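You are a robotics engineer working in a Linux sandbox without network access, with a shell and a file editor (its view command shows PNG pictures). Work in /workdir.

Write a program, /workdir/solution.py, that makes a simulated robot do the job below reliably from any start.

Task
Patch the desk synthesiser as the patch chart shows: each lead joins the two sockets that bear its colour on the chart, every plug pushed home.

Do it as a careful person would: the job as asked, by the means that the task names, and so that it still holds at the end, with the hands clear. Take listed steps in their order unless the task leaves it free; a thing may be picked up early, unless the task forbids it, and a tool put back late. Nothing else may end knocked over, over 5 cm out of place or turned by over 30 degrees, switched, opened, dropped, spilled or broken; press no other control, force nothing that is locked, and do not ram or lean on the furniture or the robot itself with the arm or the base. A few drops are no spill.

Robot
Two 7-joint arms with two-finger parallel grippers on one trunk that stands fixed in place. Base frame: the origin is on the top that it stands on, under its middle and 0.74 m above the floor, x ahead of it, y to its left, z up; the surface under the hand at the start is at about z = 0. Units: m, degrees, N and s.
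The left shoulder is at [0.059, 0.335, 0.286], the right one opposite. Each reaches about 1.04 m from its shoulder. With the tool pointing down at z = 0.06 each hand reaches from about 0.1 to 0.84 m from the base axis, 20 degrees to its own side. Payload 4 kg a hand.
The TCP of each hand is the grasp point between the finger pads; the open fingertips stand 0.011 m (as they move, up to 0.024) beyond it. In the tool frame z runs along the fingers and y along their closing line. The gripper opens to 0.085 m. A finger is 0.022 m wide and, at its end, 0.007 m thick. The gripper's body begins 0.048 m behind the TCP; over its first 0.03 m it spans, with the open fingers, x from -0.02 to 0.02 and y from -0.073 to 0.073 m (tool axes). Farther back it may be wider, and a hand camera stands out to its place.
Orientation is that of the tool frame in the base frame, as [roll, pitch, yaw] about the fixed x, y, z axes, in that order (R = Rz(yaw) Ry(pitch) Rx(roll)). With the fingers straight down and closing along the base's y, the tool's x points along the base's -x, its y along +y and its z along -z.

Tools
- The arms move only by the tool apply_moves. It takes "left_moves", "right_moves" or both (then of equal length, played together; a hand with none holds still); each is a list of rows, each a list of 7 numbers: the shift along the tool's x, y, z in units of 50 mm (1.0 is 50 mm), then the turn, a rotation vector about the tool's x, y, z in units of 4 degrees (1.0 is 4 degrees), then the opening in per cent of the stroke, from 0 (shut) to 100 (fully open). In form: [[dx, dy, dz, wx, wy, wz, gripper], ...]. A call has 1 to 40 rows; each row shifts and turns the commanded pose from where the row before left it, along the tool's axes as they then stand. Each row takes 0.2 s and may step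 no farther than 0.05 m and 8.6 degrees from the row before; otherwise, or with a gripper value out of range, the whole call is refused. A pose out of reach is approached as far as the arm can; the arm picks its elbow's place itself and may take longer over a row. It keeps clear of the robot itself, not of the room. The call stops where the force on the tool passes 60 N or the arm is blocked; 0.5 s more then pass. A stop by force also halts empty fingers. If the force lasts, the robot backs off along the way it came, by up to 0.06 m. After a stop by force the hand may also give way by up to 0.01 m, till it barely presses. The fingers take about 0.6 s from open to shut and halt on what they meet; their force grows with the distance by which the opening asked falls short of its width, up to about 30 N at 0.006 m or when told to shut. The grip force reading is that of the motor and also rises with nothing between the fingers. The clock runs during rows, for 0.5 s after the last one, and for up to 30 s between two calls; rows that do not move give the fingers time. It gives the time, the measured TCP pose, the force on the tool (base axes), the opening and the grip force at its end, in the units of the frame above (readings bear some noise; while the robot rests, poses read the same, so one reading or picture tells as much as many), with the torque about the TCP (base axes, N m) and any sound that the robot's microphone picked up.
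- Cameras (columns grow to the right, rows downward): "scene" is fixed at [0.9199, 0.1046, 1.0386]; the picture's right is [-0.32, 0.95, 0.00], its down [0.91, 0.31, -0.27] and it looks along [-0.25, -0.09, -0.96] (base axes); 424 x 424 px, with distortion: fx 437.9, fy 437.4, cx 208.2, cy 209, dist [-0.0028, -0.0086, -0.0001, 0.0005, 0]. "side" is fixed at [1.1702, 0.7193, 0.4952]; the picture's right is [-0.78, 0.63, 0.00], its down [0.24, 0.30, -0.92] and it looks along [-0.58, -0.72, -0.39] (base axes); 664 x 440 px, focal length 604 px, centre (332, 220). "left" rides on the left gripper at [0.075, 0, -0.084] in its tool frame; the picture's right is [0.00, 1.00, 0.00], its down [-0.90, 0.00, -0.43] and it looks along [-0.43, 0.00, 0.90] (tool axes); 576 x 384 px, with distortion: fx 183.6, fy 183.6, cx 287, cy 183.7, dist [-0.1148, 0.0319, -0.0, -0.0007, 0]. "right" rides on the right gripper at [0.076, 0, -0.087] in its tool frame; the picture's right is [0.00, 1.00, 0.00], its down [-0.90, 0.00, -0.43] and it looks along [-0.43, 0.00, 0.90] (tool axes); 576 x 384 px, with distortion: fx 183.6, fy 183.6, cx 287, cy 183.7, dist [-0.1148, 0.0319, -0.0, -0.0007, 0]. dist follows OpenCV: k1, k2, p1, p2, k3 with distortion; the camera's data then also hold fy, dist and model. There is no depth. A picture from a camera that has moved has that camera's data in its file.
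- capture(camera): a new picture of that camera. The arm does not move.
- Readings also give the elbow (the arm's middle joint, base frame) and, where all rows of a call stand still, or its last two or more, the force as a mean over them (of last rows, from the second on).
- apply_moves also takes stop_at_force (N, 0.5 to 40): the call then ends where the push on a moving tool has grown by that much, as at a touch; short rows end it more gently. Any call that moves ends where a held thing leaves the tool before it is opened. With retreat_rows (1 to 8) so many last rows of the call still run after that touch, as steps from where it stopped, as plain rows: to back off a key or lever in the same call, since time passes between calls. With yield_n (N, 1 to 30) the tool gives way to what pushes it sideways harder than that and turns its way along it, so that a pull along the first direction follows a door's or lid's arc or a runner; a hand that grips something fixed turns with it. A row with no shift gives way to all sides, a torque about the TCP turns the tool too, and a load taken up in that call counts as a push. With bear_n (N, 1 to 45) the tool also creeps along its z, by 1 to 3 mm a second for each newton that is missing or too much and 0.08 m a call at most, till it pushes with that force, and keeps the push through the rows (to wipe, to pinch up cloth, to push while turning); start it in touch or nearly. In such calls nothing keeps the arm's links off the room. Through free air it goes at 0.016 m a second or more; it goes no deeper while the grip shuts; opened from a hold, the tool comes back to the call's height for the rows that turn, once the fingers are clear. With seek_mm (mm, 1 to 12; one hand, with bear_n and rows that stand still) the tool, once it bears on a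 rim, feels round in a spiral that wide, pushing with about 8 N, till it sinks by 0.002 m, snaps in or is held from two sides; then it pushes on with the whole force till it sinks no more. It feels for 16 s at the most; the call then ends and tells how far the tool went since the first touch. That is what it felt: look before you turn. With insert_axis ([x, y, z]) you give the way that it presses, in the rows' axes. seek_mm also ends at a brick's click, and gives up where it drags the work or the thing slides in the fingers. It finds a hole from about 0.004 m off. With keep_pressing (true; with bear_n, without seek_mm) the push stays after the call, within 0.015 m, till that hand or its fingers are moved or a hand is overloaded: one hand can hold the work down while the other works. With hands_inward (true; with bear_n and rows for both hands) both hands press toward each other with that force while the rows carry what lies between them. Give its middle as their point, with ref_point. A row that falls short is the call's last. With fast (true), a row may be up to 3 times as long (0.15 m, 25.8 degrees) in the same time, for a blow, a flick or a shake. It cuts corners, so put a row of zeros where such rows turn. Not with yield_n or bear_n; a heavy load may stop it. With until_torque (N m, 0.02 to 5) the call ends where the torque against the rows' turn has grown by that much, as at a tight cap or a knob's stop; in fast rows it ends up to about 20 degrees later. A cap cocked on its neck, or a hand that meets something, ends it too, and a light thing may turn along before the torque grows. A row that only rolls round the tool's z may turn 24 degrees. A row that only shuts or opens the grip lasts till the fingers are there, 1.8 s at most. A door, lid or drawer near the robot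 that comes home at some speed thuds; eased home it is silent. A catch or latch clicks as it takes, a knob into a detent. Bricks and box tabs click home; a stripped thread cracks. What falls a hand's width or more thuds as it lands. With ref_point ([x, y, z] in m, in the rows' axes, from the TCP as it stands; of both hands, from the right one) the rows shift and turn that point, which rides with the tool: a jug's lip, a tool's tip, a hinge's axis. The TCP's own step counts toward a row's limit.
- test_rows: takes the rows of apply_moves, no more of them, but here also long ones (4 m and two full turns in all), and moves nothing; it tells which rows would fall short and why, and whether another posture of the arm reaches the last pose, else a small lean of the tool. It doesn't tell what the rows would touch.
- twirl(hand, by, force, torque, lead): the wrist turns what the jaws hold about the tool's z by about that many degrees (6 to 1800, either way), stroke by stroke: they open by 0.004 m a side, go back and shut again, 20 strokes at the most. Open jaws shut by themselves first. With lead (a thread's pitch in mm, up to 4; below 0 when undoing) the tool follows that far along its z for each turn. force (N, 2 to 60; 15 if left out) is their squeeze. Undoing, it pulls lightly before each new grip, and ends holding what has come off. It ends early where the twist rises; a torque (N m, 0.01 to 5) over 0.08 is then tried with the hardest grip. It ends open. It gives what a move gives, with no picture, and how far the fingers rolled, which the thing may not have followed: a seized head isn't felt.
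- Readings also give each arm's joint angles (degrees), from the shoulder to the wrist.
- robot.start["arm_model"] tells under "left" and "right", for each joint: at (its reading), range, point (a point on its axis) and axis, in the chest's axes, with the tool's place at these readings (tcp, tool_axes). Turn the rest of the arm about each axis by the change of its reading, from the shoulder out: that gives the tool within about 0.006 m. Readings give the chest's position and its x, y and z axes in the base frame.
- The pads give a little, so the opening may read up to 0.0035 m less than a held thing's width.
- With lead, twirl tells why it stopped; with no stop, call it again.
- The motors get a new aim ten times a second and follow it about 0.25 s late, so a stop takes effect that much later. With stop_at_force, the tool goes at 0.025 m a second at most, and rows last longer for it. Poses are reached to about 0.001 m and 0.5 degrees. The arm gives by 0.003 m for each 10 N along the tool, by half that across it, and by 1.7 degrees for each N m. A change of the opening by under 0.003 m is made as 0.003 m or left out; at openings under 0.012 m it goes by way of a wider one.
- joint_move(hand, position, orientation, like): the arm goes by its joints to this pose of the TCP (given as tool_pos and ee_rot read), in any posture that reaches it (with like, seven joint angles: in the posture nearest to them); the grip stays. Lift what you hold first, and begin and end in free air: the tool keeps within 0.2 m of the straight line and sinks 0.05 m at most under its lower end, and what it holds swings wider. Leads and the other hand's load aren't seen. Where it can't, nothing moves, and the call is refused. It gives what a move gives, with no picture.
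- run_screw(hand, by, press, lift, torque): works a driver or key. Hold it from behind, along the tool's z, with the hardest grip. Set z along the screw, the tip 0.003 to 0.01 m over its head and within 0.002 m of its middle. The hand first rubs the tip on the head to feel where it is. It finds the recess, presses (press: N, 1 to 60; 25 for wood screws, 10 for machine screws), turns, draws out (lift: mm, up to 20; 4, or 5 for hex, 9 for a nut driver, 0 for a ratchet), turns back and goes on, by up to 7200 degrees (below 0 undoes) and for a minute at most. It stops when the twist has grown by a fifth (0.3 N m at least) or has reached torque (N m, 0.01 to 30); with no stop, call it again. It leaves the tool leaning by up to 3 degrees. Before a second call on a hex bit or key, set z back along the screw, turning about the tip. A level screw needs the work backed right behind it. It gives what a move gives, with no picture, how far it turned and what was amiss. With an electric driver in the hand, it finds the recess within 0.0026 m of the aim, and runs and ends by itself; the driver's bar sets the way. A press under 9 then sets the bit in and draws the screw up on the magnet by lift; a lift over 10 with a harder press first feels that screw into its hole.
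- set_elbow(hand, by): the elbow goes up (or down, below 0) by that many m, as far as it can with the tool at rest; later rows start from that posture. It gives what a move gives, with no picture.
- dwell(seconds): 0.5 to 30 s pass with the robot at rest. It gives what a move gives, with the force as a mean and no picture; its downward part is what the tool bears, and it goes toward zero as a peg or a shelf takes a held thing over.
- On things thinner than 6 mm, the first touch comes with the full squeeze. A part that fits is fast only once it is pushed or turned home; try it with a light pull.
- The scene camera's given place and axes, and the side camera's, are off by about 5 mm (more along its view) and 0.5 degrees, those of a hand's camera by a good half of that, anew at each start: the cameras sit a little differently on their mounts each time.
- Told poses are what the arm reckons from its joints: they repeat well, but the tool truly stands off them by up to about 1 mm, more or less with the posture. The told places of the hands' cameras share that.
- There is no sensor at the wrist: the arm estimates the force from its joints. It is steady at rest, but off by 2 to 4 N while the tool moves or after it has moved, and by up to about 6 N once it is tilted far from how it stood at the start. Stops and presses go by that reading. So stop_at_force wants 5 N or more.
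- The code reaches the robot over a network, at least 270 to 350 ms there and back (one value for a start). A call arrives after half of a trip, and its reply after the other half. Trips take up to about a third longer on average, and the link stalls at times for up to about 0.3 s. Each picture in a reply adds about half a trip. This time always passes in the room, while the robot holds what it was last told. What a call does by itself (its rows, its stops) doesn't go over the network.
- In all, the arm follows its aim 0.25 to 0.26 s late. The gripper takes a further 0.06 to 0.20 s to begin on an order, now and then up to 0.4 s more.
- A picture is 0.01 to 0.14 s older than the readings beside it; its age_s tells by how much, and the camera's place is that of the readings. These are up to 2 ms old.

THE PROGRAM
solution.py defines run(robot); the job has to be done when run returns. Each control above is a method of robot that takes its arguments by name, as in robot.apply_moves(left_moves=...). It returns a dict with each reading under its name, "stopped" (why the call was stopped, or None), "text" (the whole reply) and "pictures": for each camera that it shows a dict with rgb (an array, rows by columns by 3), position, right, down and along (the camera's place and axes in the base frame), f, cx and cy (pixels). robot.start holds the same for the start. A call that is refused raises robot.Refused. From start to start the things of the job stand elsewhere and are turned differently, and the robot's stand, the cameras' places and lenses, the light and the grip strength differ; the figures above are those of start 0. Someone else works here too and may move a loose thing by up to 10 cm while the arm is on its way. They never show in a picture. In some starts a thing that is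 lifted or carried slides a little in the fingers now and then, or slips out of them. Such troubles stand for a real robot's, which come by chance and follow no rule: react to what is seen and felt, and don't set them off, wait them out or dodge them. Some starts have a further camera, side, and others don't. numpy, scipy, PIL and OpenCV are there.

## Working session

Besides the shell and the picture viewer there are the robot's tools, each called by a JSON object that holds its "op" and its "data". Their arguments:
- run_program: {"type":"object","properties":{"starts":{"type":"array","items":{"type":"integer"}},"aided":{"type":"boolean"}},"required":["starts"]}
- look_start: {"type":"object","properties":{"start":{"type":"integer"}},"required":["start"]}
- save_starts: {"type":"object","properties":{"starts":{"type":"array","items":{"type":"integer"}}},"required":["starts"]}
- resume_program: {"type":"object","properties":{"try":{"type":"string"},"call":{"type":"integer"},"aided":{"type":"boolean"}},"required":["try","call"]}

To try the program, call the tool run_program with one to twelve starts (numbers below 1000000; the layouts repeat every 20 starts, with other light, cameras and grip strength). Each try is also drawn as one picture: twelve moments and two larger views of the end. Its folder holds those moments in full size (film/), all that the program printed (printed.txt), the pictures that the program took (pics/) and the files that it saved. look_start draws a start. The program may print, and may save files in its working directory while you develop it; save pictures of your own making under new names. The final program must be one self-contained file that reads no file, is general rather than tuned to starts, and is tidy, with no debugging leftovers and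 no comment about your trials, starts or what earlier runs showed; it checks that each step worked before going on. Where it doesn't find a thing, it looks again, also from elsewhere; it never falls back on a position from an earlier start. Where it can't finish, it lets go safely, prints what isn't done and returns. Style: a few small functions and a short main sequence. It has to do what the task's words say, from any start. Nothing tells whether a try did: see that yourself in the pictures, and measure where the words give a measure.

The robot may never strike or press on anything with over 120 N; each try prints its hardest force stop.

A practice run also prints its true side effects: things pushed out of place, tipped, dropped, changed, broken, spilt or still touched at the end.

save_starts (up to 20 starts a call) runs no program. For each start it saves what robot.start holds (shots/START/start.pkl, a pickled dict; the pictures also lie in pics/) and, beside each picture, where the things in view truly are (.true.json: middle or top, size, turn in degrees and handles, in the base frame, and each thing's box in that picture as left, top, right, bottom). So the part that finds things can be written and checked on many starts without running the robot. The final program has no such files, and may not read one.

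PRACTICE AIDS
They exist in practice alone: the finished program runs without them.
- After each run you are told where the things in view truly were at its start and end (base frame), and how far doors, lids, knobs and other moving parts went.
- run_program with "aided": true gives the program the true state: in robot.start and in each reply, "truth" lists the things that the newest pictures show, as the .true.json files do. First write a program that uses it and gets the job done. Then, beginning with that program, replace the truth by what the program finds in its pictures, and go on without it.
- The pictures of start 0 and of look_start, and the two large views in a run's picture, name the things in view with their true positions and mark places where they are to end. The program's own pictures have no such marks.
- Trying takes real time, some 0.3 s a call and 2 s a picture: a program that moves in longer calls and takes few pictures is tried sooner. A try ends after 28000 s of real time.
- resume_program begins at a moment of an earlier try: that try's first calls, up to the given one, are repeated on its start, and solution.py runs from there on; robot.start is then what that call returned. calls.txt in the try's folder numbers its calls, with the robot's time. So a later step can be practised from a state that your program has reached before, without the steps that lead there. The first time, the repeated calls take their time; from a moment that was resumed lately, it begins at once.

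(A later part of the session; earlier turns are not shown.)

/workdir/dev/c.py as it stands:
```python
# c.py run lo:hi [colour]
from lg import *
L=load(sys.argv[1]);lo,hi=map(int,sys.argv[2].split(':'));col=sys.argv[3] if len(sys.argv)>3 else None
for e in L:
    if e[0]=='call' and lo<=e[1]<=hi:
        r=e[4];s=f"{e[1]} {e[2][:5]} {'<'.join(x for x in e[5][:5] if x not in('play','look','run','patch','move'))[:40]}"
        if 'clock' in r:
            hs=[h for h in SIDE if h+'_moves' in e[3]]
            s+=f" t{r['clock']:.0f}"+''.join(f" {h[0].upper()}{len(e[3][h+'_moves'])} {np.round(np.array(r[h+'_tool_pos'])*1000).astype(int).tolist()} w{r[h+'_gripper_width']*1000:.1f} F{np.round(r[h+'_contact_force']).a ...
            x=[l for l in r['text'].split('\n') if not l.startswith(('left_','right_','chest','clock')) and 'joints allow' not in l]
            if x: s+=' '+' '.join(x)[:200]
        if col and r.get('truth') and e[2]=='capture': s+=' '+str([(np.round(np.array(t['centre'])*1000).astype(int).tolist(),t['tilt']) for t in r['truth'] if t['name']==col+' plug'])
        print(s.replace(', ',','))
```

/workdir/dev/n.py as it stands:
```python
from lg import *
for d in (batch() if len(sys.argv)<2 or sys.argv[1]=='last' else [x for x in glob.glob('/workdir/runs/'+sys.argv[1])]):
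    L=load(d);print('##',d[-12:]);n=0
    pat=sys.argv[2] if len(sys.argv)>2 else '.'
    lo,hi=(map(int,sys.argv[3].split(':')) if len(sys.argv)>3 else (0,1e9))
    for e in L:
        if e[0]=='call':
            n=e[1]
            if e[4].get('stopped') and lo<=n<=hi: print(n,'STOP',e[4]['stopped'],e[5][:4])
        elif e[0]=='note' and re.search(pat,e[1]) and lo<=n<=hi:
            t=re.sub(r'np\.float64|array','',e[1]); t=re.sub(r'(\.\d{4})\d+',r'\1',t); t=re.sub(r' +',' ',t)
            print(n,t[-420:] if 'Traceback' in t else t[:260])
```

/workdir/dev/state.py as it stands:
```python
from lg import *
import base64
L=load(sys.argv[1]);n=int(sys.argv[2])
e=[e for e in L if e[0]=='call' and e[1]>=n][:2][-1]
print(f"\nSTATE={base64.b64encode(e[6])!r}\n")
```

```bash
cd /workdir; cat src/h_hand.py src/i_insert.py
```

```text
# ---------------------------------------------------------------- taking the plugs tip down

# A plug goes in with the hand leaning, so that its cable passes clear of the hand.
TAKING_HOLD = hold_for(44, 0.008, -0.008)
PUSHING_HOLD = hold_for(40, 0.012, -0.011)
STEEP_DIRECTIONS = np.array([unit([x, y, -1]) for x in np.arange(-0.45, 0.5, 0.15)
                             for y in np.arange(-0.45, 0.5, 0.15)])


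def tool_for(plug, toward, hold):
    """The tool pose, leaning toward an azimuth, at which a plug held like this has the given pose."""
    axes = frame(plug[1], heading(toward)) @ frame(hold[1], np.array([1.0, 0, 0])).T
    return plug[0] - axes @ hold[0], axes


def well_held(rig, hand):
    """Whether the pin can be set into a socket without the fingers or the camera meeting the panel."""
    if not rig.held[hand] or hand in rig.slipped:
        return False
    centre, axis = rig.held[hand]
    lowest = (np.array([0.011, 0, 0.024]) - centre) @ axis
    return 28 < np.degrees(np.arctan2(axis[0], axis[2])) < 54 and -0.002 < lowest < 0.014


def dangle(rig, holder, spot, axes):
    """The holder's pose, with these axes, from which the free plug hangs at a spot."""
    centre, way = (axes @ part for part in rig.held[holder])
    return spot + 0.07 * unit(way * [1, 1, 0]) + (0.252 + 0.058 * way[2]) * UP - centre, axes


def viewing_poses(taker, spot):
    """Poses from which a hand sees a dangling plug from different sides."""
    toward = backward(taker, 50)
    aside = heading(toward - SIDE[taker] * np.pi / 2)
    return [(spot + back * heading(toward) + shift * aside + rise * UP, leaning(toward, 0.6))
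            for back, shift, rise in ((0.04, 0.11, 0.09), (0.07, 0, 0.08), (0.1, 0.07, 0.04))]


def plan_hand_over(rig, desk, holder):
    """Where the free plug is to hang, over the bare table if both arms reach it there, and the holder's pose."""
    taker, options = OTHER[holder], []
    places = ((0.26, 0.16, 0), (0.22, 0.16, 0.2), (-0.24, 0.16, 0.6), (0, 0.24, 0.8))
    for x, (y, z, dislike) in itertools.product((-0.04, 0, -0.08), places):
        spot = to_base(desk.synth, [x, SIDE[holder] * y, z])
        poses = viewing_poses(taker, spot)[:2] + [tool_for((spot, -UP), backward(taker, 50), TAKING_HOLD)]
        for swing, lean in itertools.product((18, 0, -15), (0.3, 0.1)):
            above = dangle(rig, holder, spot, leaning(backward(holder, swing), lean))
            effort = max(cost(rig, desk, {holder: above, taker: pose}, 50) for pose in poses)
            options.append((max(effort, 0.4) + dislike, spot, above))
    note("spot", holder, min(o[0] for o in options), divmod(int(np.argmin([o[0] for o in options])), 6))  # DEV
    return min(options, key=lambda option: option[0])[1:]


def side_by_side(rig, desk, place):
    """With both plugs held, bring the hands level, high on either side of a place."""
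    take_up(rig, desk, [[{hand: (place * [1, 1, 0] + [forward, 0.065 * SIDE[hand], OVER_ARCHES],
                                 leaning(backward(hand, 30) + np.radians(skew), lean)) for hand in SIDE}]
                        for forward, lean, skew in itertools.product((0, 0.05), (0.65, 0.45), (0, 20, -20, 40, -40))], 0.15)


def let_dangle(rig, desk, holder):
    """Let the other plug hang free from the holder. Gives the spot where it hangs."""
    taker, (spot, above) = OTHER[holder], plan_hand_over(rig, desk, holder)
    if rig.held[taker]:
        side_by_side(rig, desk, np.mean([rig.pose(hand)[0] for hand in SIDE], axis=0))
        side_by_side(rig, desk, spot)
        low = leaning(backward(taker, 50), 0.7)
        rig.move({holder: above, taker: (spot + 0.03 * UP, low)}, 0.15)
        rig.grip(taker, 50)
        rig.move({taker: (spot - 0.09 * low[:, 2], low)})
        rig.wait(3)
    else:
        park(rig, desk, taker)
        carry(rig, desk, holder, above)
        travel(rig, desk, taker, viewing_poses(taker, spot)[0], floor=OVER_ARCHES)
    return spot


def find_dangling(rig, hand, colour, spot):
    """Look at the dangling plug from two sides. Gives its pose and the views."""
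    views, span = [], np.arange(-0.09, 0.09, 0.003)
    for pose in viewing_poses(hand, spot):
        rig.move({hand: pose})
        views.append(rig.look(hand))
        for other in views[-2::-1]:
            found = search_plugs([views[-1], other], colour, spot + lattice(span, span, span[10:]), STEEP_DIRECTIONS)
            if found: note("dangling", found[0][0], found[0][1][0] - spot)  # DEV
            if found and found[0][0] > 0.5:
                return found[0][1], [other, views[-1]]
    raise Trouble("the dangling plug can't be seen")


def take_dangling(rig, desk, hand, colour, plug, views):
    """Close in on a dangling plug from the side that suits the arm, look once more and grip it."""
    def taking(toward, back):
        position, axes = tool_for(plug, toward, TAKING_HOLD)
        return {hand: (position + back * heading(toward), axes)}
    sides = [backward(hand, swing) for swing in (50, 35, 65, 20, 80, 0)]
    for back in (0.03, 0):
        plug, agree = fit_plug(views, colour, plug, heading(sides[0]), [0.003, 0.003, 0.003, 0.15, 0.15])
        note("take", hand, plug[0], plug[1], agree)  # DEV
        sides = [sides[easiest(rig, desk, [[taking(toward, back), taking(toward, 0)] for toward in sides])]]
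        rig.move(taking(sides[0], back), 0.05 + 3 * back)
        if back:
            views.append(rig.look(hand))
    if not close_on_plug(rig, hand, TAKING_HOLD):
        rig.move({hand: drawn_back(rig.pose(hand), 0.06)})
        raise Trouble("the dangling plug was missed")


def hand_over(rig, desk, holder, colour):
    """Let the other plug dangle from the holder and take it, anew if need be, with the other hand."""
    taker = OTHER[holder]
    if not rig.held[taker]:
        rig.opening[taker] = 50
    spot = let_dangle(rig, desk, holder)
    take_dangling(rig, desk, taker, colour, *find_dangling(rig, taker, colour, spot))
    side_by_side(rig, desk, spot)


def take_both(rig, desk, colour):
    """Go on until each hand holds one of the lead's plugs well."""
    if not any(rig.held.values()):
        pick_up(rig, desk, colour)
    while not all(well_held(rig, hand) for hand in SIDE):
        holder = max(SIDE, key=lambda hand: (well_held(rig, hand), bool(rig.held[hand]), hand not in rig.slipped))
        hand_over(rig, desk, holder, colour)


# ---------------------------------------------------------------- plugging in

# The hands come to a socket along their fingers, from behind, which combs the arches forward out of the way.
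RUN_UP = 0.07
SWINGS = (30, 20, 40, 10, 50, 0, -15, -30, 60, -45)
# Two hands that hold one lead keep within this of each other, or they would kink it.
SLACK = 0.17


def socket_place(desk, hand, index):
    return to_base(desk.stands[hand], SOCKETS[index])


def over(socket, height, toward, hold):
    """The tool pose with a plug upright and its tip this high over a socket."""
    return tool_for((socket + (TIP + height) * UP, -UP), toward, hold)


def facing(rig, hand):
    """The azimuth toward which a hand leans now."""
    x, y, _ = rig.pose(hand)[1][:, 0]
    return np.arctan2(y, x)


def pin_tip(pose, hold):
    return pose[0] + pose[1] @ (hold[0] + TIP * hold[1])


def beside(desk, hand, place, shift, swing, lean):
    """A leaning pose for a hand at a shift (forward, to its own side, up) from a place."""
    shift = turn(UP * desk.synth[3]) @ np.multiply(shift, [1, SIDE[hand], 1])
    return place + shift, leaning(azimuth(desk, hand, swing), lean)


def measure_hold(rig, desk, hand, colour):
    """Measure with both hands' cameras how the plug sits in a hand. Tells if it showed clearly."""
    views = [rig.look(camera) for camera in (hand, OTHER[hand])]
    follow_synth(desk, views)
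    views = [align(view, desk.stands[view.camera]) for view in views]
    position, axes = rig.tool_in(views[0])
    centre, axis = position + axes @ rig.held[hand][0], axes @ rig.held[hand][1]
    slide = barrel_end(views[0], colour, (centre, axis)) or 0
    plug, agree = fit_plug(views, colour, (centre + slide * axis, axis), axes[:, 1],
                           [0.003, 1e-5, 0.003, 0.12, 1e-4], [((position, axes), rig.width(hand))])
    note("hold", hand, round(1000 * slide, 1), agree, *[np.round([1000 * (h[0] + TIP * h[1]) @ np.cross([0, 1, 0], PUSHING_HOLD[1]), 1000 * (h[0] + TIP * h[1]) @ PUSHING_HOLD[1], np.degrees(np.arctan2(h[1][0], h[1][2]))], 1) for h in (rig.held[hand], ((plug[0] - position) @ axes, plug[1] @ axes))])  # DEV
    if agree[1] >= 5:
        rig.held[hand] = (plug[0] - position) @ axes, plug[1] @ axes
    return agree[1] >= 5


def inspect(rig, desk, hand, colour, index):
    """Hold the plug up behind its socket, where both cameras see it, and check the hold."""
    other = OTHER[hand]
    for height in (0.115, 0.14):
        routes = []
        for lean, back, swing, aside, other_swing in itertools.product(
                (0.65, 0.4), (0.045, 0.02), SWINGS, (0.11, 0.13), (40, 55, 25, 5)):
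            toward = azimuth(desk, hand, swing)
            place = socket_place(desk, hand, index) + back * heading(toward)
            routes.append([{hand: over(place, height, toward, rig.held[hand]),
                            other: beside(desk, other, place, [0.35 * aside, aside, height + 0.065], other_swing, lean)}])
        take_up(rig, desk, routes)
        if measure_hold(rig, desk, hand, colour):
            break
    else:
        rig.slipped.add(hand)
    if not well_held(rig, hand):
        raise Trouble(f"the plug sits badly in the {hand} hand")


def come_over(rig, desk, hand, index, hold, height):
    """Take a hand to the start of its run-up to a socket. The other keeps near if it holds the lead."""
    other, socket, routes = OTHER[hand], socket_place(desk, hand, index), []
    if not rig.held[other]:
        park(rig, desk, other)
    for swing in SWINGS:
        pose = over(socket, height, azimuth(desk, hand, swing), hold)
        start, waiting = drawn_back(pose, RUN_UP), [{}]
        if rig.held[other]:
            poses = [beside(desk, other, socket, [forward, aside, 0.13], other_swing, lean)
                     for lean, aside, forward, other_swing
                     in itertools.product((0.65, 0.35), (0.13, 0.11, 0.15), (-0.04, 0, 0.04), (30, 10, 50, -10))]
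            waiting = [{other: near} for near in poses if np.linalg.norm(near[0] - start[0]) < SLACK]
        routes += [[{hand: goal, **rest} for goal in (start, drawn_back(pose, -0.015))] for rest in waiting]
    goals = routes[easiest(rig, desk, routes)][0]
    if not rig.held[hand]:
        rig.move({**goals, hand: (np.r_[goals[hand][0][:2], OVER_ARCHES], goals[hand][1])})
    rig.move(goals)
    follow_synth(desk, [rig.look(hand)])


def sight_socket(rig, desk, hand, index):
    """Where the arm has to reckon a socket to be, by what its camera sees. Gives that place and the view."""
    view = rig.look(hand)
    aligned = align(view, desk.stands[hand])
    told, seen = (pin_tip(rig.tool_in(each), PUSHING_HOLD) for each in (view, aligned))
    return told + turn(UP * desk.synth[3]) @ (SOCKETS[index] - seen), aligned


def take_aim(rig, desk, hand, colour, index):
    """Lower the pin to just over its socket. Gives the socket's place."""
    hold = rig.held[hand]
    come_over(rig, desk, hand, index, hold, 0.015)
    toward = facing(rig, hand)
    rig.move({hand: over(socket_place(desk, hand, index), 0.015, toward, hold)}, 0.08)
    rig.wait(0.5)
    socket, view = sight_socket(rig, desk, hand, index)
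    position, axes = rig.tool_in(view)
    slide = barrel_end(view, colour, (position + axes @ hold[0], axes @ hold[1]))
    note("aim", hand, slide, np.round(1000 * (socket - socket_place(desk, hand, index)), 1))  # DEV
    if abs(slide or 0) > 0.003:
        raise Trouble(f"the plug has slid in the {hand} hand")
    rig.move({hand: over(socket, 0.004, toward, hold)}, 0.03)
    return socket


def feel_for_socket(rig, hand, socket):
    """Set the pin down lightly, each time where the socket most likely is, until it sinks in."""
    span, stroke = np.arange(-0.006, 0.0061, 0.00025), -0.009 * UP
    axes = frame(UP, heading(facing(rig, hand)))
    offsets = lattice(span, span, [0])
    places = socket + (offsets + [0.0005, 0, 0]) @ axes.T
    belief = (1 + np.sum((offsets / [0.0024, 0.0017, 1]) ** 2, axis=1)) ** -2.5
    sent, landings = np.zeros(3), [pin_tip(rig.pose(hand), rig.held[hand])]
    for _ in range(14):
        aim = places[gaussian_filter(belief.reshape(len(span), -1), 3).argmax()]
        shift = (aim - sent - np.mean(landings[-4:], axis=0)) * [1, 1, 0]
        rig.nudge(hand, [shift, 0 * shift] + [stroke / 4] * 4)
        sent += shift
        tip = pin_tip(rig.pose(hand), rig.held[hand])
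        note("probe", hand, np.round(1000 * (aim - socket) @ axes, 1)[:2], np.round(1000 * (tip - socket) @ axes, 1), np.round(rig.force(hand)))  # DEV
        if tip[2] < socket[2] - 0.0012:
            return
        belief *= 1 - 0.85 * np.exp(-(np.linalg.norm((places - tip)[:, :2], axis=1) / 0.001) ** 4)
        landings.append(tip - sent)
        rig.nudge(hand, [-stroke / 2] * 2)
    raise Trouble("the pin does not find its socket")


def press(rig, hand, unloaded, limit, floor):
    """Push down step by step, giving way sideways, up to a force, a snap or the tip's floor."""
    start = rig.pose(hand)[0]  # DEV
    for _ in range(16):
        load = rig.force(hand) - unloaded
        if rig.snapped or load[2] > limit or pin_tip(rig.pose(hand), rig.held[hand])[2] < floor:
            break
        rig.nudge(hand, [(0.0003 * load * [1, 1, 0] - 0.003 * UP) / 2] * 2)
        note("push", np.round(1000 * (rig.pose(hand)[0] - start), 1), np.round(rig.force(hand) - unloaded), rig.snapped, round(1000 * (pin_tip(rig.pose(hand), rig.held[hand])[2] - floor), 1))  # DEV


def slide_in(rig, hand, socket, unloaded):
    """Slide the pin in up to the socket's catch, and shift the grip to have the plug deep between the pads."""
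    press(rig, hand, unloaded, 13, socket[2] - 0.0065)
    press(rig, hand, unloaded, 6, socket[2] - 0.014)
    tip = pin_tip(rig.pose(hand), rig.held[hand])
    if tip[2] > socket[2] - 0.005:
        raise Trouble("the pin sticks at the socket's mouth")
    rig.relax(hand)
    rig.grip(hand, 22)
    rig.move({hand: over(tip, 0, facing(rig, hand), PUSHING_HOLD)}, 0.03)
    if not close_on_plug(rig, hand, PUSHING_HOLD):
        raise Trouble("the plug no longer stands in its socket")


def push_home(rig, hand, socket, limit):
    """Push until the plug snaps in or up to a force, and then a little more."""
    start = rig.pose(hand)[0]; f0 = rig.force(hand)  # DEV
    press(rig, hand, rig.force(hand), limit, socket[2] - 0.018)
    rig.nudge(hand, [-0.002 * UP] * 3)
    note("push", np.round(1000 * (rig.pose(hand)[0] - start), 1), np.round(rig.force(hand) - f0), rig.snapped)  # DEV
    rig.relax(hand)


def lift_clear(rig, hand, height):
    """Lift a hand out of the cables. If one hangs on a finger, stand upright over its pull to shed it."""
    for _ in range(4):
        pull = rig.lift(hand, height) if rig.pose(hand)[0][2] < height - 0.005 else None
        if pull is None:
            return
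        note("TROUBLE snag", hand, pull, rig.pose(hand)[0])  # DEV
        shift = 0.07 * pull * [1, 1, 0] / max(np.linalg.norm(pull), 3) - 0.01 * UP
        rig.move({hand: (rig.pose(hand)[0] + shift, leaning(facing(rig, hand), 0))}, 0.08)
    raise Trouble("a cable holds the hand back")


def let_go(rig, hand):
    """Open, draw the fingers off the plug and lift them clear."""
    rig.grip(hand, max(rig.opening[hand], 30))
    rig.move({hand: drawn_back(rig.pose(hand), 0.035)}, 0.08)
    lift_clear(rig, hand, 0.25)


def plug_in(rig, desk, hand, colour, index):
    socket = take_aim(rig, desk, hand, colour, index)
    desk.doubtful.add(index)
    unloaded, rig.snapped = rig.force(hand), False
    feel_for_socket(rig, hand, socket)
    slide_in(rig, hand, socket, unloaded)
    push_home(rig, hand, socket, 38)
    if not rig.snapped:
        raise Trouble("the plug does not snap in")
    desk.doubtful.remove(index)
    desk.seated.add(index)
    let_go(rig, hand)


def take_from_socket(rig, desk, hand, index):
    """Grip the plug that should be in a socket. Tells if there is one."""
    rig.grip(hand, 30)
    desk.seated.discard(index)
    desk.doubtful.add(index)
    come_over(rig, desk, hand, index, PUSHING_HOLD, -0.012)
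    pose = over(sight_socket(rig, desk, hand, index)[0], -0.012, facing(rig, hand), PUSHING_HOLD)
    rig.move({hand: pose}, 0.05)
    if not close_on_plug(rig, hand, PUSHING_HOLD):
        let_go(rig, hand)
        desk.doubtful.remove(index)
    return bool(rig.held[hand])


def pull_out(rig, desk, hand, index):
    """Take the plug, if there is one, out of a socket and keep hold of it."""
    if take_from_socket(rig, desk, hand, index):
        position, axes = rig.pose(hand)
        rig.move({hand: (position + 0.035 * UP, axes)}, 0.02)
        desk.doubtful.remove(index)
        rig.move({hand: (position + 0.1 * UP, axes)}, 0.1)


def press_again(rig, desk, hand, index):
    """Push on the plug, if there is one, in a socket."""
    if take_from_socket(rig, desk, hand, index):
        rig.snapped = False
        push_home(rig, hand, socket_place(desk, hand, index), 22)
        desk.doubtful.remove(index)
        desk.seated.add(index)
        let_go(rig, hand)
```

```bash
cd /workdir; cat src/j_job.py dev/m2.py dev/build.sh; ls dev
```

```text
# ---------------------------------------------------------------- the job

def working_order(patches):
    """Front sockets first, so that the hands don't lean over plugs that are already in."""
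    def in_the_way(first, later):
        return sum((PLACES[a][0] < PLACES[b][0]) * max(2 - abs(PLACES[a][1] - PLACES[b][1]), 0)
                   for a in patches[first] for b in patches[later])
    return min(itertools.permutations(sorted(patches, key=lambda colour: -sum(patches[colour]))),
               key=lambda order: sum(in_the_way(*pair) for pair in itertools.combinations(order, 2)))


def sockets_of(desk, colour):
    """The socket that each hand serves."""
    return dict(zip(("right", "left"), sorted(desk.patches[colour], key=lambda k: PLACES[k][::-1])))


def back_off(rig):
    """Open the empty hands and lift both clear of whatever they bear on."""
    for hand in SIDE:
        if not rig.held[hand]:
            rig.grip(hand, max(rig.opening[hand], 30))
        position, axes = rig.pose(hand)
        if not rig.held[hand] and position[2] < 0.2:
            let_go(rig, hand)
        elif position[2] < 0.16:
            rig.move({hand: (position + 0.02 * UP, axes)}, 0.03)
            lift_clear(rig, hand, 0.19)


def patch(rig, desk, colour):
    """Take a lead from whatever state it is in to having both plugs home."""
    sockets = sockets_of(desk, colour)
    for hand, index in sockets.items():
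        if index in desk.doubtful and not rig.held[hand]:
            pull_out(rig, desk, hand, index)
        desk.doubtful.discard(index)
    for hand, index in sockets.items():
        if index in desk.seated and sockets[OTHER[hand]] not in desk.seated and not well_held(rig, OTHER[hand]):
            pull_out(rig, desk, hand, index)
    waiting = [hand for hand, index in sockets.items() if index not in desk.seated]
    if len(waiting) == 2:
        take_both(rig, desk, colour)
        side_by_side(rig, desk, to_base(desk.synth, np.mean(SOCKETS[desk.patches[colour]], axis=0) - [0.02, 0, 0]))
    for hand in waiting:
        inspect(rig, desk, hand, colour, sockets[hand])
    for hand in reversed(waiting):
        plug_in(rig, desk, hand, colour, sockets[hand])
    rig.look(rig.cameras[-1])  # DEV


def set_aside(rig, desk, colour):
    """Let go of a lead that can't be patched: on the table, unless one of its plugs is in."""
    back_off(rig)
    for hand in SIDE:
        if rig.held[hand] and not desk.seated.intersection(desk.patches[colour]):
            spot = let_dangle(rig, desk, hand)
            park(rig, desk, OTHER[hand])
            rig.move({hand: (np.r_[spot[:2], desk.under(spot) + 0.05], rig.pose(hand)[1])}, 0.1)
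        if rig.held[hand]:
            let_go(rig, hand)


def persist(rig, tries, step, *arguments):
    """Carry out a step, and after any trouble back off and take it up again. Gives its result, or None."""
    rig.unlucky = []
    for attempt in range(tries):
        try:
            if attempt:
                back_off(rig)
            return step(rig, *arguments)
        except (Trouble, rig.robot.Refused) as trouble:
            print(f"{step.__name__}: {trouble}")
            rig.unlucky += rig.goals.items()
            note("TROUBLE", step.__name__, trouble, rig.last["clock"])  # DEV
    return None


def looks_home(view, desk, index):
    """Whether a plug's colour reaches down to its socket's nut."""
    slide = barrel_end(view, desk.colour_in(index), (SOCKETS[index] + (SHOULDER + NUT) * UP, -UP))
    return slide is not None and abs(slide) < 0.002


def review(rig, desk):
    """Look at the plugs from the side, and push once more on any that isn't seen twice to be home."""
    sightings = dict.fromkeys(desk.seated, 0)
    for (x, y, swing), hand in itertools.product(((0.0, 0.15, 45), (-0.05, 0.06, 10), (0.06, 0.17, 60)), SIDE):
        if min(sightings.values(), default=2) >= 2:
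            break
        park(rig, desk, OTHER[hand])
        visit(rig, desk, hand, [(to_base(desk.synth, [x, SIDE[hand] * y, z]), leaning(azimuth(desk, hand, swing + extra), lean))
                                for lean in (0.6, 0.4) for z in (0.22, 0.25) for extra in (0, -15, 15, -30, -50)], OVER_ARCHES)
        view = rig.look(hand)
        follow_synth(desk, [view])
        view = align(view, desk.stands[hand])
        note("review", hand, [round(1000 * (barrel_end(view, desk.colour_in(k), (SOCKETS[k] + SHOULDER * UP, -UP)) or 0.099), 1) for k in sorted(desk.seated)])  # DEV
        for index in sightings:
            sightings[index] += looks_home(view, desk, index)
    for colour in desk.patches:
        for hand, index in sockets_of(desk, colour).items():
            if sightings.get(index, 2) < 2:
                note("TROUBLE press again", colour, hand)  # DEV
                press_again(rig, desk, hand, index)


def withdraw(rig, desk):
    for hand in SIDE:
        park(rig, desk, hand)


def unfinished(desk):
    return [colour for colour in working_order(desk.patches) if not desk.seated.issuperset(desk.patches[colour])]


def run(robot):
    rig = Rig(robot)
    desk = persist(rig, 3, survey)
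    if desk is None:
        print("Not done: no lead is patched.")
        return
    for _ in range(2):
        for colour in unfinished(desk):
            note('=====', colour, rig.last['clock'])  # DEV
            persist(rig, 6, patch, desk, colour)
            if colour in unfinished(desk):
                persist(rig, 2, set_aside, desk, colour)
        persist(rig, 2, review, desk)
        if not unfinished(desk):
            break
    persist(rig, 3, withdraw, desk)
    rig.look(rig.cameras[-1])  # DEV
    print(f"Not done: {', '.join(unfinished(desk))}." if unfinished(desk) else "All leads are patched.")


#!/bin/bash
# usage: build.sh main.py [run call]
cd /workdir; cat src/[a-y]_*.py $1 dev/hook.py > solution.py; [ -n "$2" ] && python3 dev/state.py $2 $3 >> solution.py; python3 -c "import solution" ; wc -l solution.py
base.py
build.sh
c.py
geo.py
hook.py
ins.py
kin.py
lg.py
m1.py
m2.py
m3.py
m4.py
m5.py
m6.py
m7.py
m8.py
m9.py
meas.py
mont.py
moves.pkl
n.py
p.py
poses.pkl
show.py
slim.py
st.py
stands.pkl
state.py
t1.py
t10.py
t2.py
t3.py
t4.py
t5.py
t6.py
t7.py
t8.py
t9.py
u1.py
u2.py
u3.py
u4.py
u5.py
u6.py
u7.py
u8.py
u9.py
v0.py
v1.py
w1.py
w10.py
w2.py
w3.py
w4.py
w5.py
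w6.py
w7.py
w8.py
w9.py
x1.py
x2.py
x3.py
x4.py
x5.py
y1.py
y2.py
y3.py
y4.py
y5.py
y6.py
```

```bash
cd /workdir; cat src/d_plugs.py src/c_sockets.py; cat dev/hook.py dev/m9.py
```

```text
# ---------------------------------------------------------------- plugs

# Along a plug from its centre: the tip of the pin and the front of the barrel.
TIP, SHOULDER, BARREL = 0.025, 0.011, 0.005
# Where a plug's colour shows and where it doesn't: (along, across, weight).
PLUG_PATTERN = np.array(
    [(t, 0, 0.05) for t in (-0.028, -0.02, -0.012, -0.004, 0.003, 0.008)]
    + [(t, s * 0.003, 0.7 / 6) for t in (-0.011, -0.002, 0.007) for s in (-1, 1)]
    + [(t, s * w, -0.06) for t, w in ((-0.03, 0.005), (-0.024, 0.006), (-0.011, 0.008), (-0.002, 0.008), (0.007, 0.008))
       for s in (-1, 1)] + [(t, 0, -0.2) for t in (0.015, 0.02)])


def hue_leeway(colour):
    """How many degrees a hue may differ from a lead's before it is nearer another's."""
    return min([25] + [abs((HUES[other] - HUES[colour] + 180) % 360 - 180) / 2 for other in HUES if other != colour])


def tint(view, colour):
    """How surely each pixel shows a lead of this colour, from 0 to 1."""
    top = view.rgb.max(axis=2)
    saturation = np.ptp(view.rgb, axis=2) / (top + 0.05)
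    floor = 0.3 if colour in ("red", "orange", "yellow") else 0.15
    near = (hue_leeway(colour) - hue_gap(view.rgb, colour)) / 5 + 0.5
    return np.clip((saturation - floor) / 0.3, 0, 1) * np.clip(near, 0, 1)


def search_plugs(views, colour, centres, directions):
    """The plugs among these centres and directions that all views agree on: [(score, pose)], best first."""
    tints = [tint(view, colour) for view in views]
    for view, image in zip(views, tints):
        centres = centres[view.sample(image, centres, 0) > 0.3]
    if len(centres) > 1500:
        ring = lattice(*[[-0.01, 0, 0.01]] * 3)
        spill = sum(view.sample(image, centres[:, None] + ring, 0).mean(axis=1) - view.sample(image, centres, 0)
                    for view, image in zip(views, tints))
        centres = centres[np.argsort(spill)[:1500]]
    along, across, weights = PLUG_PATTERN.T
    score = np.zeros((len(centres), len(directions)))
    for view, image in zip(views, tints):
        sideways = np.cross(directions, (centres - view.place)[:, None])
        sideways /= np.linalg.norm(sideways, axis=-1, keepdims=True) + 1e-9
        points = (centres[:, None, None] + along[:, None] * directions[:, None]
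                  + across[:, None] * sideways[:, :, None])
        score += view.sample(image, points, 0) @ weights / len(views)
    found = []
    while score.size and score.max() > 0.2 and len(found) < 8:
        i, j = np.unravel_index(score.argmax(), score.shape)
        found.append((score[i, j], (centres[i], directions[j])))
        offsets = centres - centres[i]
        lengthwise = np.clip(offsets @ directions[j], -0.025, 0.012)
        score[np.linalg.norm(offsets - lengthwise[:, None] * directions[j], axis=1) < 0.008] = 0
    return found


def barrel_end(view, colour, plug):
    """How far along its axis a plug lies from where it is expected, by the end of its colour; None if unclear."""
    centre, axis = plug
    slope = abs(unit(centre - view.place) @ axis)
    end = SHOULDER + BARREL * slope / np.sqrt(1 - slope ** 2)
    shifts = np.arange(-0.015, 0.015, 0.00025)
    marks = np.array([-0.005, -0.003, -0.001, 0.001, 0.003, 0.005])
    seen = view.sample(tint(view, colour), centre + (end + shifts[:, None] + marks)[..., None] * axis, 0)
    steps = seen @ np.sign(-marks) / 3
    best = np.argmax(steps - (shifts / 0.03) ** 2)
    return shifts[best] if steps[best] > 0.35 else None


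def behind_fingers(view, points, grips):
    """Which points the fingers hide. A grip is (tool pose, width)."""
    way = view.place - points
    way /= np.linalg.norm(way, axis=1, keepdims=True)
    hidden = np.zeros(len(points), bool)
    for (position, axes), width in grips:
        x, y, z = ((points[:, None] + np.arange(0, 0.05, 0.001)[:, None] * way[:, None] - position) @ axes).T
        outward = np.abs(y) - width / 2
        hidden |= ((np.abs(x) < 0.012) & (z < 0.025) & (outward > 0.0008)
                   & (outward < 0.008 + 0.3 * np.maximum(0.01 - z, 0))).any(axis=0)
    return hidden


def silhouette(view, plug):
    """Points on the outline of a plug's coloured body, with the outward normal at each."""
    centre, axis = plug
    sight = unit(centre - view.place)
    across = unit(np.cross(axis, sight))
    bulge = np.cross(across, axis) * -np.sign(axis @ sight)
    points, normals = [], []
    for sign in (-1, 1):
        for t in (-0.022, -0.019, -0.016, -0.012, -0.008, -0.004, 0.0, 0.003, 0.006, 0.009):
            radius = np.interp(t, [-0.025, -0.014, -0.0139], [0.00225, 0.00425, BARREL])
            points.append(centre + t * axis + sign * radius * across)
            normals.append(sign * across)
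        for angle in (0.7, 0.95):
            points.append(centre + SHOULDER * axis + BARREL * (sign * np.cos(angle) * across + np.sin(angle) * bulge))
            normals.append(sign * unit(np.cross(sight, np.cos(angle) * bulge - sign * np.sin(angle) * across)))
            normals[-1] *= np.sign(normals[-1] @ axis)
    return np.array(points), np.array(normals)


def find_edges(view, colour, plug, grips, reach):
    """Where the colour ends near a plug's expected outline: (outline points, normals, offsets, doubts)."""
    points, normals = silhouette(view, plug)
    pixel = 0.001 / np.linalg.norm(view.project(points + 0.001 * normals) - view.project(points), axis=1).clip(0.1)
    offsets = np.linspace(-1, 1, 41) * (reach + 2 * pixel)[:, None]
    rgb = view.sample(view.rgb, points[:, None] + offsets[..., None] * normals[:, None], 0)
    chroma = np.ptp(rgb, axis=2) * np.clip(2 - hue_gap(rgb, colour) / hue_leeway(colour), 0, 1)
    fall = np.maximum(-np.gradient(chroma, axis=1), 0)
    peak = np.take_along_axis(offsets, fall.argmax(axis=1)[:, None], 1)
    fall *= np.abs(offsets - peak) < 1.6 * pixel[:, None]
    found = (fall * offsets).sum(axis=1) / (fall.sum(axis=1) + 1e-6)
    inside = view.sample(tint(view, colour), points + (found - 1.5 * pixel)[:, None] * normals, 0)
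    good = (fall.sum(axis=1) > 0.04) & (inside > 0.4) & (np.abs(found) < reach) & ~behind_fingers(view, points, grips)
    return points[good], normals[good], found[good], 0.4 * pixel[good]


def fit_plug(views, colour, plug, firm_axis, spread, grips=()):
    """Refine a plug's pose by its outline. Gives the pose and, for each view, how many edges agree.

    spread tells how far it may be off: across firm_axis, along firm_axis, along the plug,
    turned about firm_axis and turned toward it.
    """
    axes = frame(plug[1], firm_axis)[:, [1, 0, 2]] * [-1, 1, 1]

    def placed(x):
        return plug[0] + axes @ x[:3], axes @ turn([x[4], x[3], 0])
    x = np.zeros(5)
    for reach in (0.004, 0.003, 0.002, 0.0012):
        centre, now = placed(x)
        edges = [find_edges(view, colour, (centre, now[:, 2]), grips, reach) for view in views]
        points, normals, offsets, doubts = (np.concatenate(part) for part in zip(*edges))
        local = (points - centre) @ now

        def misfit(x):
            centre, now = placed(x)
            return (np.sum((centre + local @ now.T - points) * normals, axis=1) - offsets) / doubts
        x = solve(misfit, spread)
    centre, now = placed(x)
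    agree = np.split(np.abs(misfit(x)) < 2.5, np.cumsum([len(part[0]) for part in edges])[:-1])
    return (centre, now[:, 2]), [int(part.sum()) for part in agree]


# ---------------------------------------------------------------- sockets

def match_nut(view, middle, reach, step):
    """How like a socket's nut each spot of the panel within reach of a place looks."""
    half, spare = round(0.008 / step), round(reach / step)
    radius = np.hypot(*np.mgrid[-half:half + 1, -half:half + 1]) * step
    nut = np.clip((radius - 0.0062) / 0.0008, -1, 1) + np.clip((radius - 0.002) / 0.0008, -1, 1) / 2
    span = np.arange(-half - spare, half + spare + 1) * step
    seen = view.sample(view.grey, middle + lattice(span, span, [0]), 0).reshape(len(span), -1)
    return cv2.matchTemplate(seen, nut.astype(np.float32), cv2.TM_CCOEFF_NORMED)


def spot_sockets(view, reach):
    """The sockets that show clearly within reach of their expected places: (indices, pixels).

    The view is in the synthesiser's frame.
    """
    indices, pixels = [], []
    for k, socket in enumerate(SOCKETS):
        score = match_nut(view, socket, reach, 0.00025)
        shift = (np.array(np.unravel_index(score.argmax(), score.shape)) - len(score) // 2) * 0.00025
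        place = socket + [*shift, 0]
        rim = view.sample(view.grey, place + 0.0076 * np.array([heading(a) for a in np.arange(0, 6.28, 0.1)]), 0)
        if score.max() > 0.6 and np.abs(shift).max() < reach - 0.0001 and rim.min() > 0.7 * np.median(rim) > 0.2:
            indices.append(k)
            pixels.append(view.project(place))
    return indices, np.reshape(pixels, (-1, 2))


def socket_misfit(view, spotted):
    indices, pixels = spotted
    return (view.project(SOCKETS[indices]) - pixels).ravel() / 0.2


def solve(residuals, spread):
    """Robust least squares for corrections that are expected to lie within this spread of zero."""
    spread = np.asarray(spread)

    def all_residuals(x):
        misfit = residuals(x * spread)
        return np.r_[np.sign(misfit) * 1.5 * np.sqrt(np.log1p((misfit / 1.5) ** 2)), x]
    first = least_squares(lambda x: np.r_[residuals(x * spread), x], np.zeros(len(spread)), loss="soft_l1")
    return least_squares(all_residuals, first.x).x * spread


def fit_mount(views, synth):
    """A hand camera's mounting error and the synthesiser's stand, from several views of it."""
    def placed(x):
        return [view.shifted(x[:6]).within(synth + x[6:]) for view in views]
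    x = np.zeros(10)
    for reach in (0.02, 0.008, 0.002):
        spotted = [spot_sockets(view, reach) for view in placed(x)]
        x = solve(lambda x: np.concatenate([socket_misfit(*pair) for pair in zip(placed(x), spotted)]),
                  [0.003, 0.003, 0.005] + [0.006] * 3 + [0.03, 0.03, 0.001, 0.1])
    if sum(len(indices) >= 5 for indices, _ in spotted) < 3:
        raise Trouble("too few sockets show to calibrate the camera")
    return x[:6], synth + x[6:]


def align(view, synth):
    """The view in the synthesiser's frame, its camera put right by the sockets that show."""
    first = view = view.within(synth)
    for reach in (0.005, 0.002):
        spotted = spot_sockets(view, reach)
        view = first.shifted(solve(lambda x: socket_misfit(first.shifted(x), spotted), [0.001] * 3 + [0.003] * 3))
    note("align", view.camera, len(spotted[0]), np.round(1000 * (view.place - first.place), 1))  # DEV
    return view


import pickle as _pk, sys as _sys, time as _time, traceback as _tb
_LOG=[]
def note(*a):
    if a[0]=='TROUBLE' and sum(e[0]=='note' and e[1].startswith('TROUBLE ') for e in _LOG)>16: raise KeyboardInterrupt
    _LOG.append(('note',' '.join(str(np.round(x,4).tolist() if isinstance(x,(np.ndarray,float)) else x) for x in a)))
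_OBJ={}
def _keep(cls):
    init=cls.__init__
    def f(s,*a,**k): _OBJ[cls.__name__]=s; init(s,*a,**k)
    cls.__init__=f
_keep(Rig);_keep(Desk)
def _slimfirst(f): return {h:({k:v for k,v in vars(vw).items() if k not in('rgb','grey')},p) for h,(vw,p) in f.items()}
def _fat(d):
    v=View.__new__(View); vars(v).update(d); return v
def _snap(): return _pk.dumps({n:{k:(_slimfirst(v) if k=='first' else v) for k,v in vars(o).items() if k not in('robot','last')} for n,o in _OBJ.items()})
def resume(robot):
    import base64
    st=_pk.loads(base64.b64decode(STATE)); rig=Rig.__new__(Rig); desk=Desk.__new__(Desk)
    vars(rig).update(st['Rig']); vars(desk).update(st['Desk']); rig.robot=robot; rig.first={h:(_fat(d),p) for h,(d,p) in rig.first.items()}; _OBJ.update(Rig=rig,Desk=desk); rig.wait(0.5)
    for h in SIDE: note('mount',h,rig.mount[h],desk.stands[h])
    return rig,desk
class _Spy:
    def __init__(s,r): s.r=r; s.start=r.start; s.Refused=r.Refused; s.n=0; _LOG.append(('start',s.slim(r.start)))
    def slim(s,o):
        o=dict(o); o['pictures']={c:dict(p,rgb=cv2.imencode('.png',p['rgb'])[1]) for c,p in o.get('pictures',{}).items()}; return o
    def __getattr__(s,k):
        def f(**kw):
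            o=getattr(s.r,k)(**kw); s.n+=1; st=[]; fr=_sys._getframe(1)
            while fr and len(st)<7: st.append(fr.f_code.co_name); fr=fr.f_back
            _LOG.append(('call',s.n,k,kw,s.slim(o),st,_snap()))
            if 'truth' in o: s.truth=o['truth']
            return o
        return f
_run=run
def run(robot):
    t=_time.time(); c=_time.process_time()
    try: _run(_Spy(robot))
    except BaseException: note(_tb.format_exc()); print(_tb.format_exc()[-80:])
    finally: note('real',round(_time.time()-t),'cpu',round(_time.process_time()-c)); _pk.dump(_LOG,open('log.pkl','wb'))
def run(robot):
    rig,desk=resume(robot)
    hand='right'
    position, axes = drawn_back(rig.pose(hand), 0.035)
    rig.move({hand: (position, axes)}, 0.08)
    for _ in range(4):
        position,axes=rig.pose(hand); f0=rig.force(hand)
        n=int(np.ceil((0.26-position[2])/0.005))
        r=robot.apply_moves(right_moves=[[*(0.1*UP@axes).tolist(),0,0,0,30]]*n,stop_at_force=5); rig.last=r
        note('stopped',r['stopped'],r['text'][:300])
        rig.look('side');rig.look('right')
        if not r['stopped']: break
        pull=rig.force(hand)-f0; position,axes=rig.pose(hand)
        shift=pull*[1,1,0]/max(-pull[2],3)*(position[2]-0.1); shift*=min(1,0.06/np.linalg.norm(shift))
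        note('pull',pull,shift)
        rig.move({hand:(position+shift-0.01*UP,leaning(facing(rig,hand),0))},0.08)
        rig.look('side');rig.look('right')
```

```bash
cd /workdir; python3 dev/n.py 028_start41 'TROUBLE|=====|spot|best|hold' | cut -c1-220 | head -80
```

```text
## /028_start41
48 ===== purple 90.6
53 best 0.0229 2
63 spot left 1.3377 (8, 3)
84 hold right 0.8 [13, 11] [-13.6, 43.7, 44.0] [-11.2, 43.4, 48.0]
88 hold left -1.0 [12, 19] [-19.3, 42.4, 39.9] [-15.1, 42.6, 54.7]
88 TROUBLE patch the plug sits badly in the left hand 157.1
88 spot right 0.8429 (8, 3)
110 STOP stopped in row 14 (left hand): the held thing left the tool; the commanded pose is now the measured one ['play', 'move', 'take_up', 'side_by_side']
110 TROUBLE patch the plug slipped in the left hand 194.8
111 spot right 0.8429 (8, 3)
135 hold right 0.8 [11, 9] [-11.2, 43.4, 48.0] [-8.2, 44.1, 53.7]
139 hold left 0.8 [15, 0] [-13.6, 43.7, 44.0] [-13.9, 43.4, 43.8]
143 hold left 0.8 [14, 4] [-13.6, 43.7, 44.0] [-11.9, 43.5, 45.5]
143 TROUBLE patch the plug sits badly in the left hand 254.3
143 spot right 0.7302 (8, 3)
167 STOP stopped in row 9 (right hand): the held thing left the tool; the commanded pose is now the measured one ['play', 'move', 'take_up', 'inspect']
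167 TROUBLE patch the plug slipped in the right hand 301.2
168 spot left 1.319 (8, 3)
183 TROUBLE patch no way for the hands is clear 337.6
187 spot left 1.3982 (9, 3)
211 hold right -0.7 [13, 10] [-13.6, 43.7, 44.0] [-11.2, 42.0, 46.9]
215 hold left 0.0 [15, 4] [-13.6, 43.7, 44.0] [-11.8, 42.7, 45.9]
219 hold left 0.0 [15, 3] [-13.6, 43.7, 44.0] [-9.6, 42.9, 48.8]
219 TROUBLE patch the plug sits badly in the left hand 403.8
219 spot left 1.319 (8, 3)
233 ===== red 448.9
240 best 0.1206 2
250 spot right 1.0274 (8, 3)
271 hold right 1.3 [12, 17] [-19.2, 42.5, 39.9] [-19.5, 44.0, 39.7]
275 hold left 0.3 [12, 11] [-13.6, 43.7, 44.0] [-13.1, 44.0, 47.7]
331 ===== orange 612.7
338 best 0.1735 2
348 spot right 1.0533 (8, 3)
365 STOP stopped in row 16 (left hand): the held thing left the tool; the commanded pose is now the measured one ['play', 'move', 'take_up', 'side_by_side']
365 TROUBLE patch the plug slipped in the left hand 681.7
366 spot right 1.0533 (8, 3)
390 hold right 1.5 [12, 14] [-19.3, 41.9, 39.8] [-17.5, 42.2, 42.1]
394 hold left 0.3 [16, 10] [-13.6, 43.7, 44.0] [-12.1, 43.8, 46.7]
452 ===== green 838.1
459 best 0.1201 2
469 spot left 1.3462 (8, 3)
490 hold right 1.5 [10, 11] [-13.6, 43.7, 44.0] [-13.9, 44.0, 43.4]
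494 hold left 0.3 [15, 10] [-19.3, 41.9, 40.1] [-19.9, 41.4, 40.3]
547 ===== blue 1002.3
554 best 1.0 2
564 spot right 0.6253 (8, 5)
579 spot left 1.319 (8, 3)
605 hold right 2.0 [11, 12] [-13.6, 43.7, 44.0] [-12.4, 44.7, 45.3]
609 hold left -0.2 [11, 9] [-13.6, 43.7, 44.0] [-10.1, 42.0, 53.9]
613 TROUBLE patch the plug slipped in the left hand 1124.3
615 spot right 0.9106 (8, 3)
641 hold right 0.8 [10, 10] [-12.4, 44.7, 45.3] [-12.3, 43.9, 45.4]
645 hold left 2.0 [10, 5] [-13.6, 43.7, 44.0] [-9.7, 43.7, 48.5]
697 ===== yellow 1267.8
704 best 1.0 2
714 spot left 0.7087 (8, 5)
729 spot right 0.9995 (8, 3)
755 hold right 0.0 [7, 11] [-13.6, 43.7, 44.0] [-12.1, 42.8, 43.6]
759 hold left 1.3 [17, 9] [-13.6, 43.7, 44.0] [-12.6, 44.7, 45.8]
831 ===== purple 1519.7
888 TROUBLE patch the lead can't be found 1611.7
949 TROUBLE patch the lead can't be found 1709.1
1011 TROUBLE patch the lead can't be found 1811.5
1072 TROUBLE patch the lead can't be found 1905.5
1132 TROUBLE patch the lead can't be found 1995.6
1193 TROUBLE patch the lead can't be found 2089.1
```

```bash
cd /workdir; python3 dev/c.py 028_start41 84:112 none q | cut -c1-260; python3 dev/c.py 028_start41 219:234 none | cut -c1-260; ls runs/028_start41; ls runs/028_start41/film
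```

```text
84 captu measure_hold<inspect<persist
85 test_ reaches<easiest<take_up<inspect
86 apply take_up<inspect t157 L8 [539,208,209] w9.5 F[0,0,2] q[-37,24,-54,125,75,7,128] R8 [598,90,231] w9.1 F[-1,1,2] q[11,40,-44,88,54,30,143]
87 captu measure_hold<inspect<persist
88 captu measure_hold<inspect<persist
89 test_ reaches<easiest<take_up<side_by_side<let
90 apply take_up<side_by_side<let_dangle t161 L4 [568,214,270] w9.5 F[-2,0,1] q[-50,36,-81,111,56,33,153] R4 [568,83,270] w9.1 F[1,1,0] q[18,32,-38,89,53,37,128]
91 test_ reaches<easiest<take_up<side_by_side<let
92 apply take_up<side_by_side<let_dangle t166 L19 [525,-129,270] w9.5 F[-1,2,2] q[6,42,-64,90,64,41,140] R19 [523,-258,271] w9.1 F[1,1,1] q[-40,8,-53,121,24,18,159]
93 apply let_dangle<hand_over<take_both t169 L9 [522,-193,189] w9.5 F[1,0,2] q[19,48,-52,90,80,33,122] R9 [452,-194,392] w9.1 F[0,-1,0] q[-21,17,-58,79,18,87,145]
94 apply grip<let_dangle<hand_over<take_both t170 L1 [522,-193,190] w42.9 F[1,0,2] q[19,48,-52,90,79,33,122]
95 apply let_dangle<hand_over<take_both t172 L4 [486,-149,229] w42.9 F[0,1,0] q[13,40,-56,99,76,32,121]
96 dwell wait<let_dangle<hand_over<take_both t176
97 apply find_dangling<hand_over<take_both t178 L5 [582,-92,250] w42.9 F[-1,1,2] q[1,49,-67,84,61,46,152]
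98 captu find_dangling<hand_over<take_both
99 apply find_dangling<hand_over<take_both t180 L5 [478,-140,240] w42.9 F[1,1,1] q[12,41,-61,94,65,41,132]
100 captu find_dangling<hand_over<take_both
101 test_ reaches<easiest<take_dangling<hand_over<
102 apply take_dangling<hand_over<take_both t183 L4 [486,-138,183] w42.9 F[0,1,1] q[20,42,-51,99,80,39,119]
103 captu take_dangling<hand_over<take_both
104 test_ reaches<easiest<take_dangling<hand_over<
105 apply take_dangling<hand_over<take_both t186 L5 [505,-161,182] w42.9 F[0,2,1] q[23,46,-51,90,76,44,126]
106 apply grip<close_on_plug<take_dangling<hand_ov t188 L1 [505,-161,182] w9.1 F[0,2,1] q[23,46,-51,91,76,44,126]
107 test_ reaches<easiest<take_up<side_by_side<han
108 apply take_up<side_by_side<hand_over t191 L9 [523,-128,270] w9.1 F[0,0,0] q[6,41,-64,90,63,41,140] R9 [522,-257,270] w9.1 F[0,0,2] q[-47,11,-62,121,33,19,151]
109 test_ reaches<easiest<take_up<side_by_side
110 apply take_up<side_by_side t195 L19 [581,142,270] w0.0 F[0,-1,1] q[-36,36,-75,106,56,34,151] R19 [582,12,269] w9.1 F[1,0,0] q[7,31,-45,95,56,37,126] heard: thud stopped in row 14 (left hand): the held thing left the tool; the commanded pose is now the meas
111 apply grip<back_off<persist t196 L1 [581,143,270] w25.8 F[-1,0,2] q[-36,36,-75,106,56,34,151]
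112 apply travel<park<let_dangle t203 L30 [480,500,320] w42.9 F[0,-1,1] q[-54,28,-53,79,22,84,97]
219 captu measure_hold<inspect<persist
220 test_ reaches<easiest<take_up<side_by_side<let
221 apply take_up<side_by_side<let_dangle t410 L11 [567,177,270] w9.1 F[-1,1,0] R11 [566,48,270] w9.5 F[0,1,1]
222 test_ reaches<easiest<take_up<side_by_side<let
223 apply take_up<side_by_side<let_dangle t413 L12 [511,392,270] w9.1 F[-1,-1,2] R12 [512,262,270] w9.5 F[2,1,2]
224 apply let_dangle<set_aside<persist t416 L9 [440,325,391] w9.1 F[1,1,-1] R9 [511,327,189] w9.5 F[0,0,1]
225 apply grip<let_dangle<set_aside<persist t417 R1 [511,327,190] w42.9 F[0,0,1]
226 apply let_dangle<set_aside<persist t419 R4 [475,282,228] w42.9 F[2,0,1]
227 dwell wait<let_dangle<set_aside<persist t423
228 apply travel<park<set_aside t424 R4 [475,282,270] w42.9 F[0,0,1]
229 apply travel<park<set_aside t432 R33 [479,-499,322] w42.9 F[2,0,1]
230 apply set_aside<persist t438 L28 [511,328,51] w9.1 F[-1,0,2]
231 apply grip<let_go<set_aside<persist t440 L1 [511,328,51] w25.1 F[-1,0,2]
232 apply let_go<set_aside<persist t441 L4 [508,328,85] w25.1 F[1,0,-1]
233 apply lift<lift_clear<let_go<set_aside<persist t449 L20 [507,328,250] w25.1 F[-1,1,-2]
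234 apply travel<park<pick_up t451 L4 [507,328,270] w25.1 F[-1,0,-1]
calls.txt
film
film.png
log.pkl
pics
printed.txt
solution.py
00_0s.png
01_80s.png
02_135s.png
03_275s.png
04_510s.png
05_697s.png
06_940s.png
07_1124s.png
08_1493s.png
09_1815s.png
10_1912s.png
11_2156s.png
```

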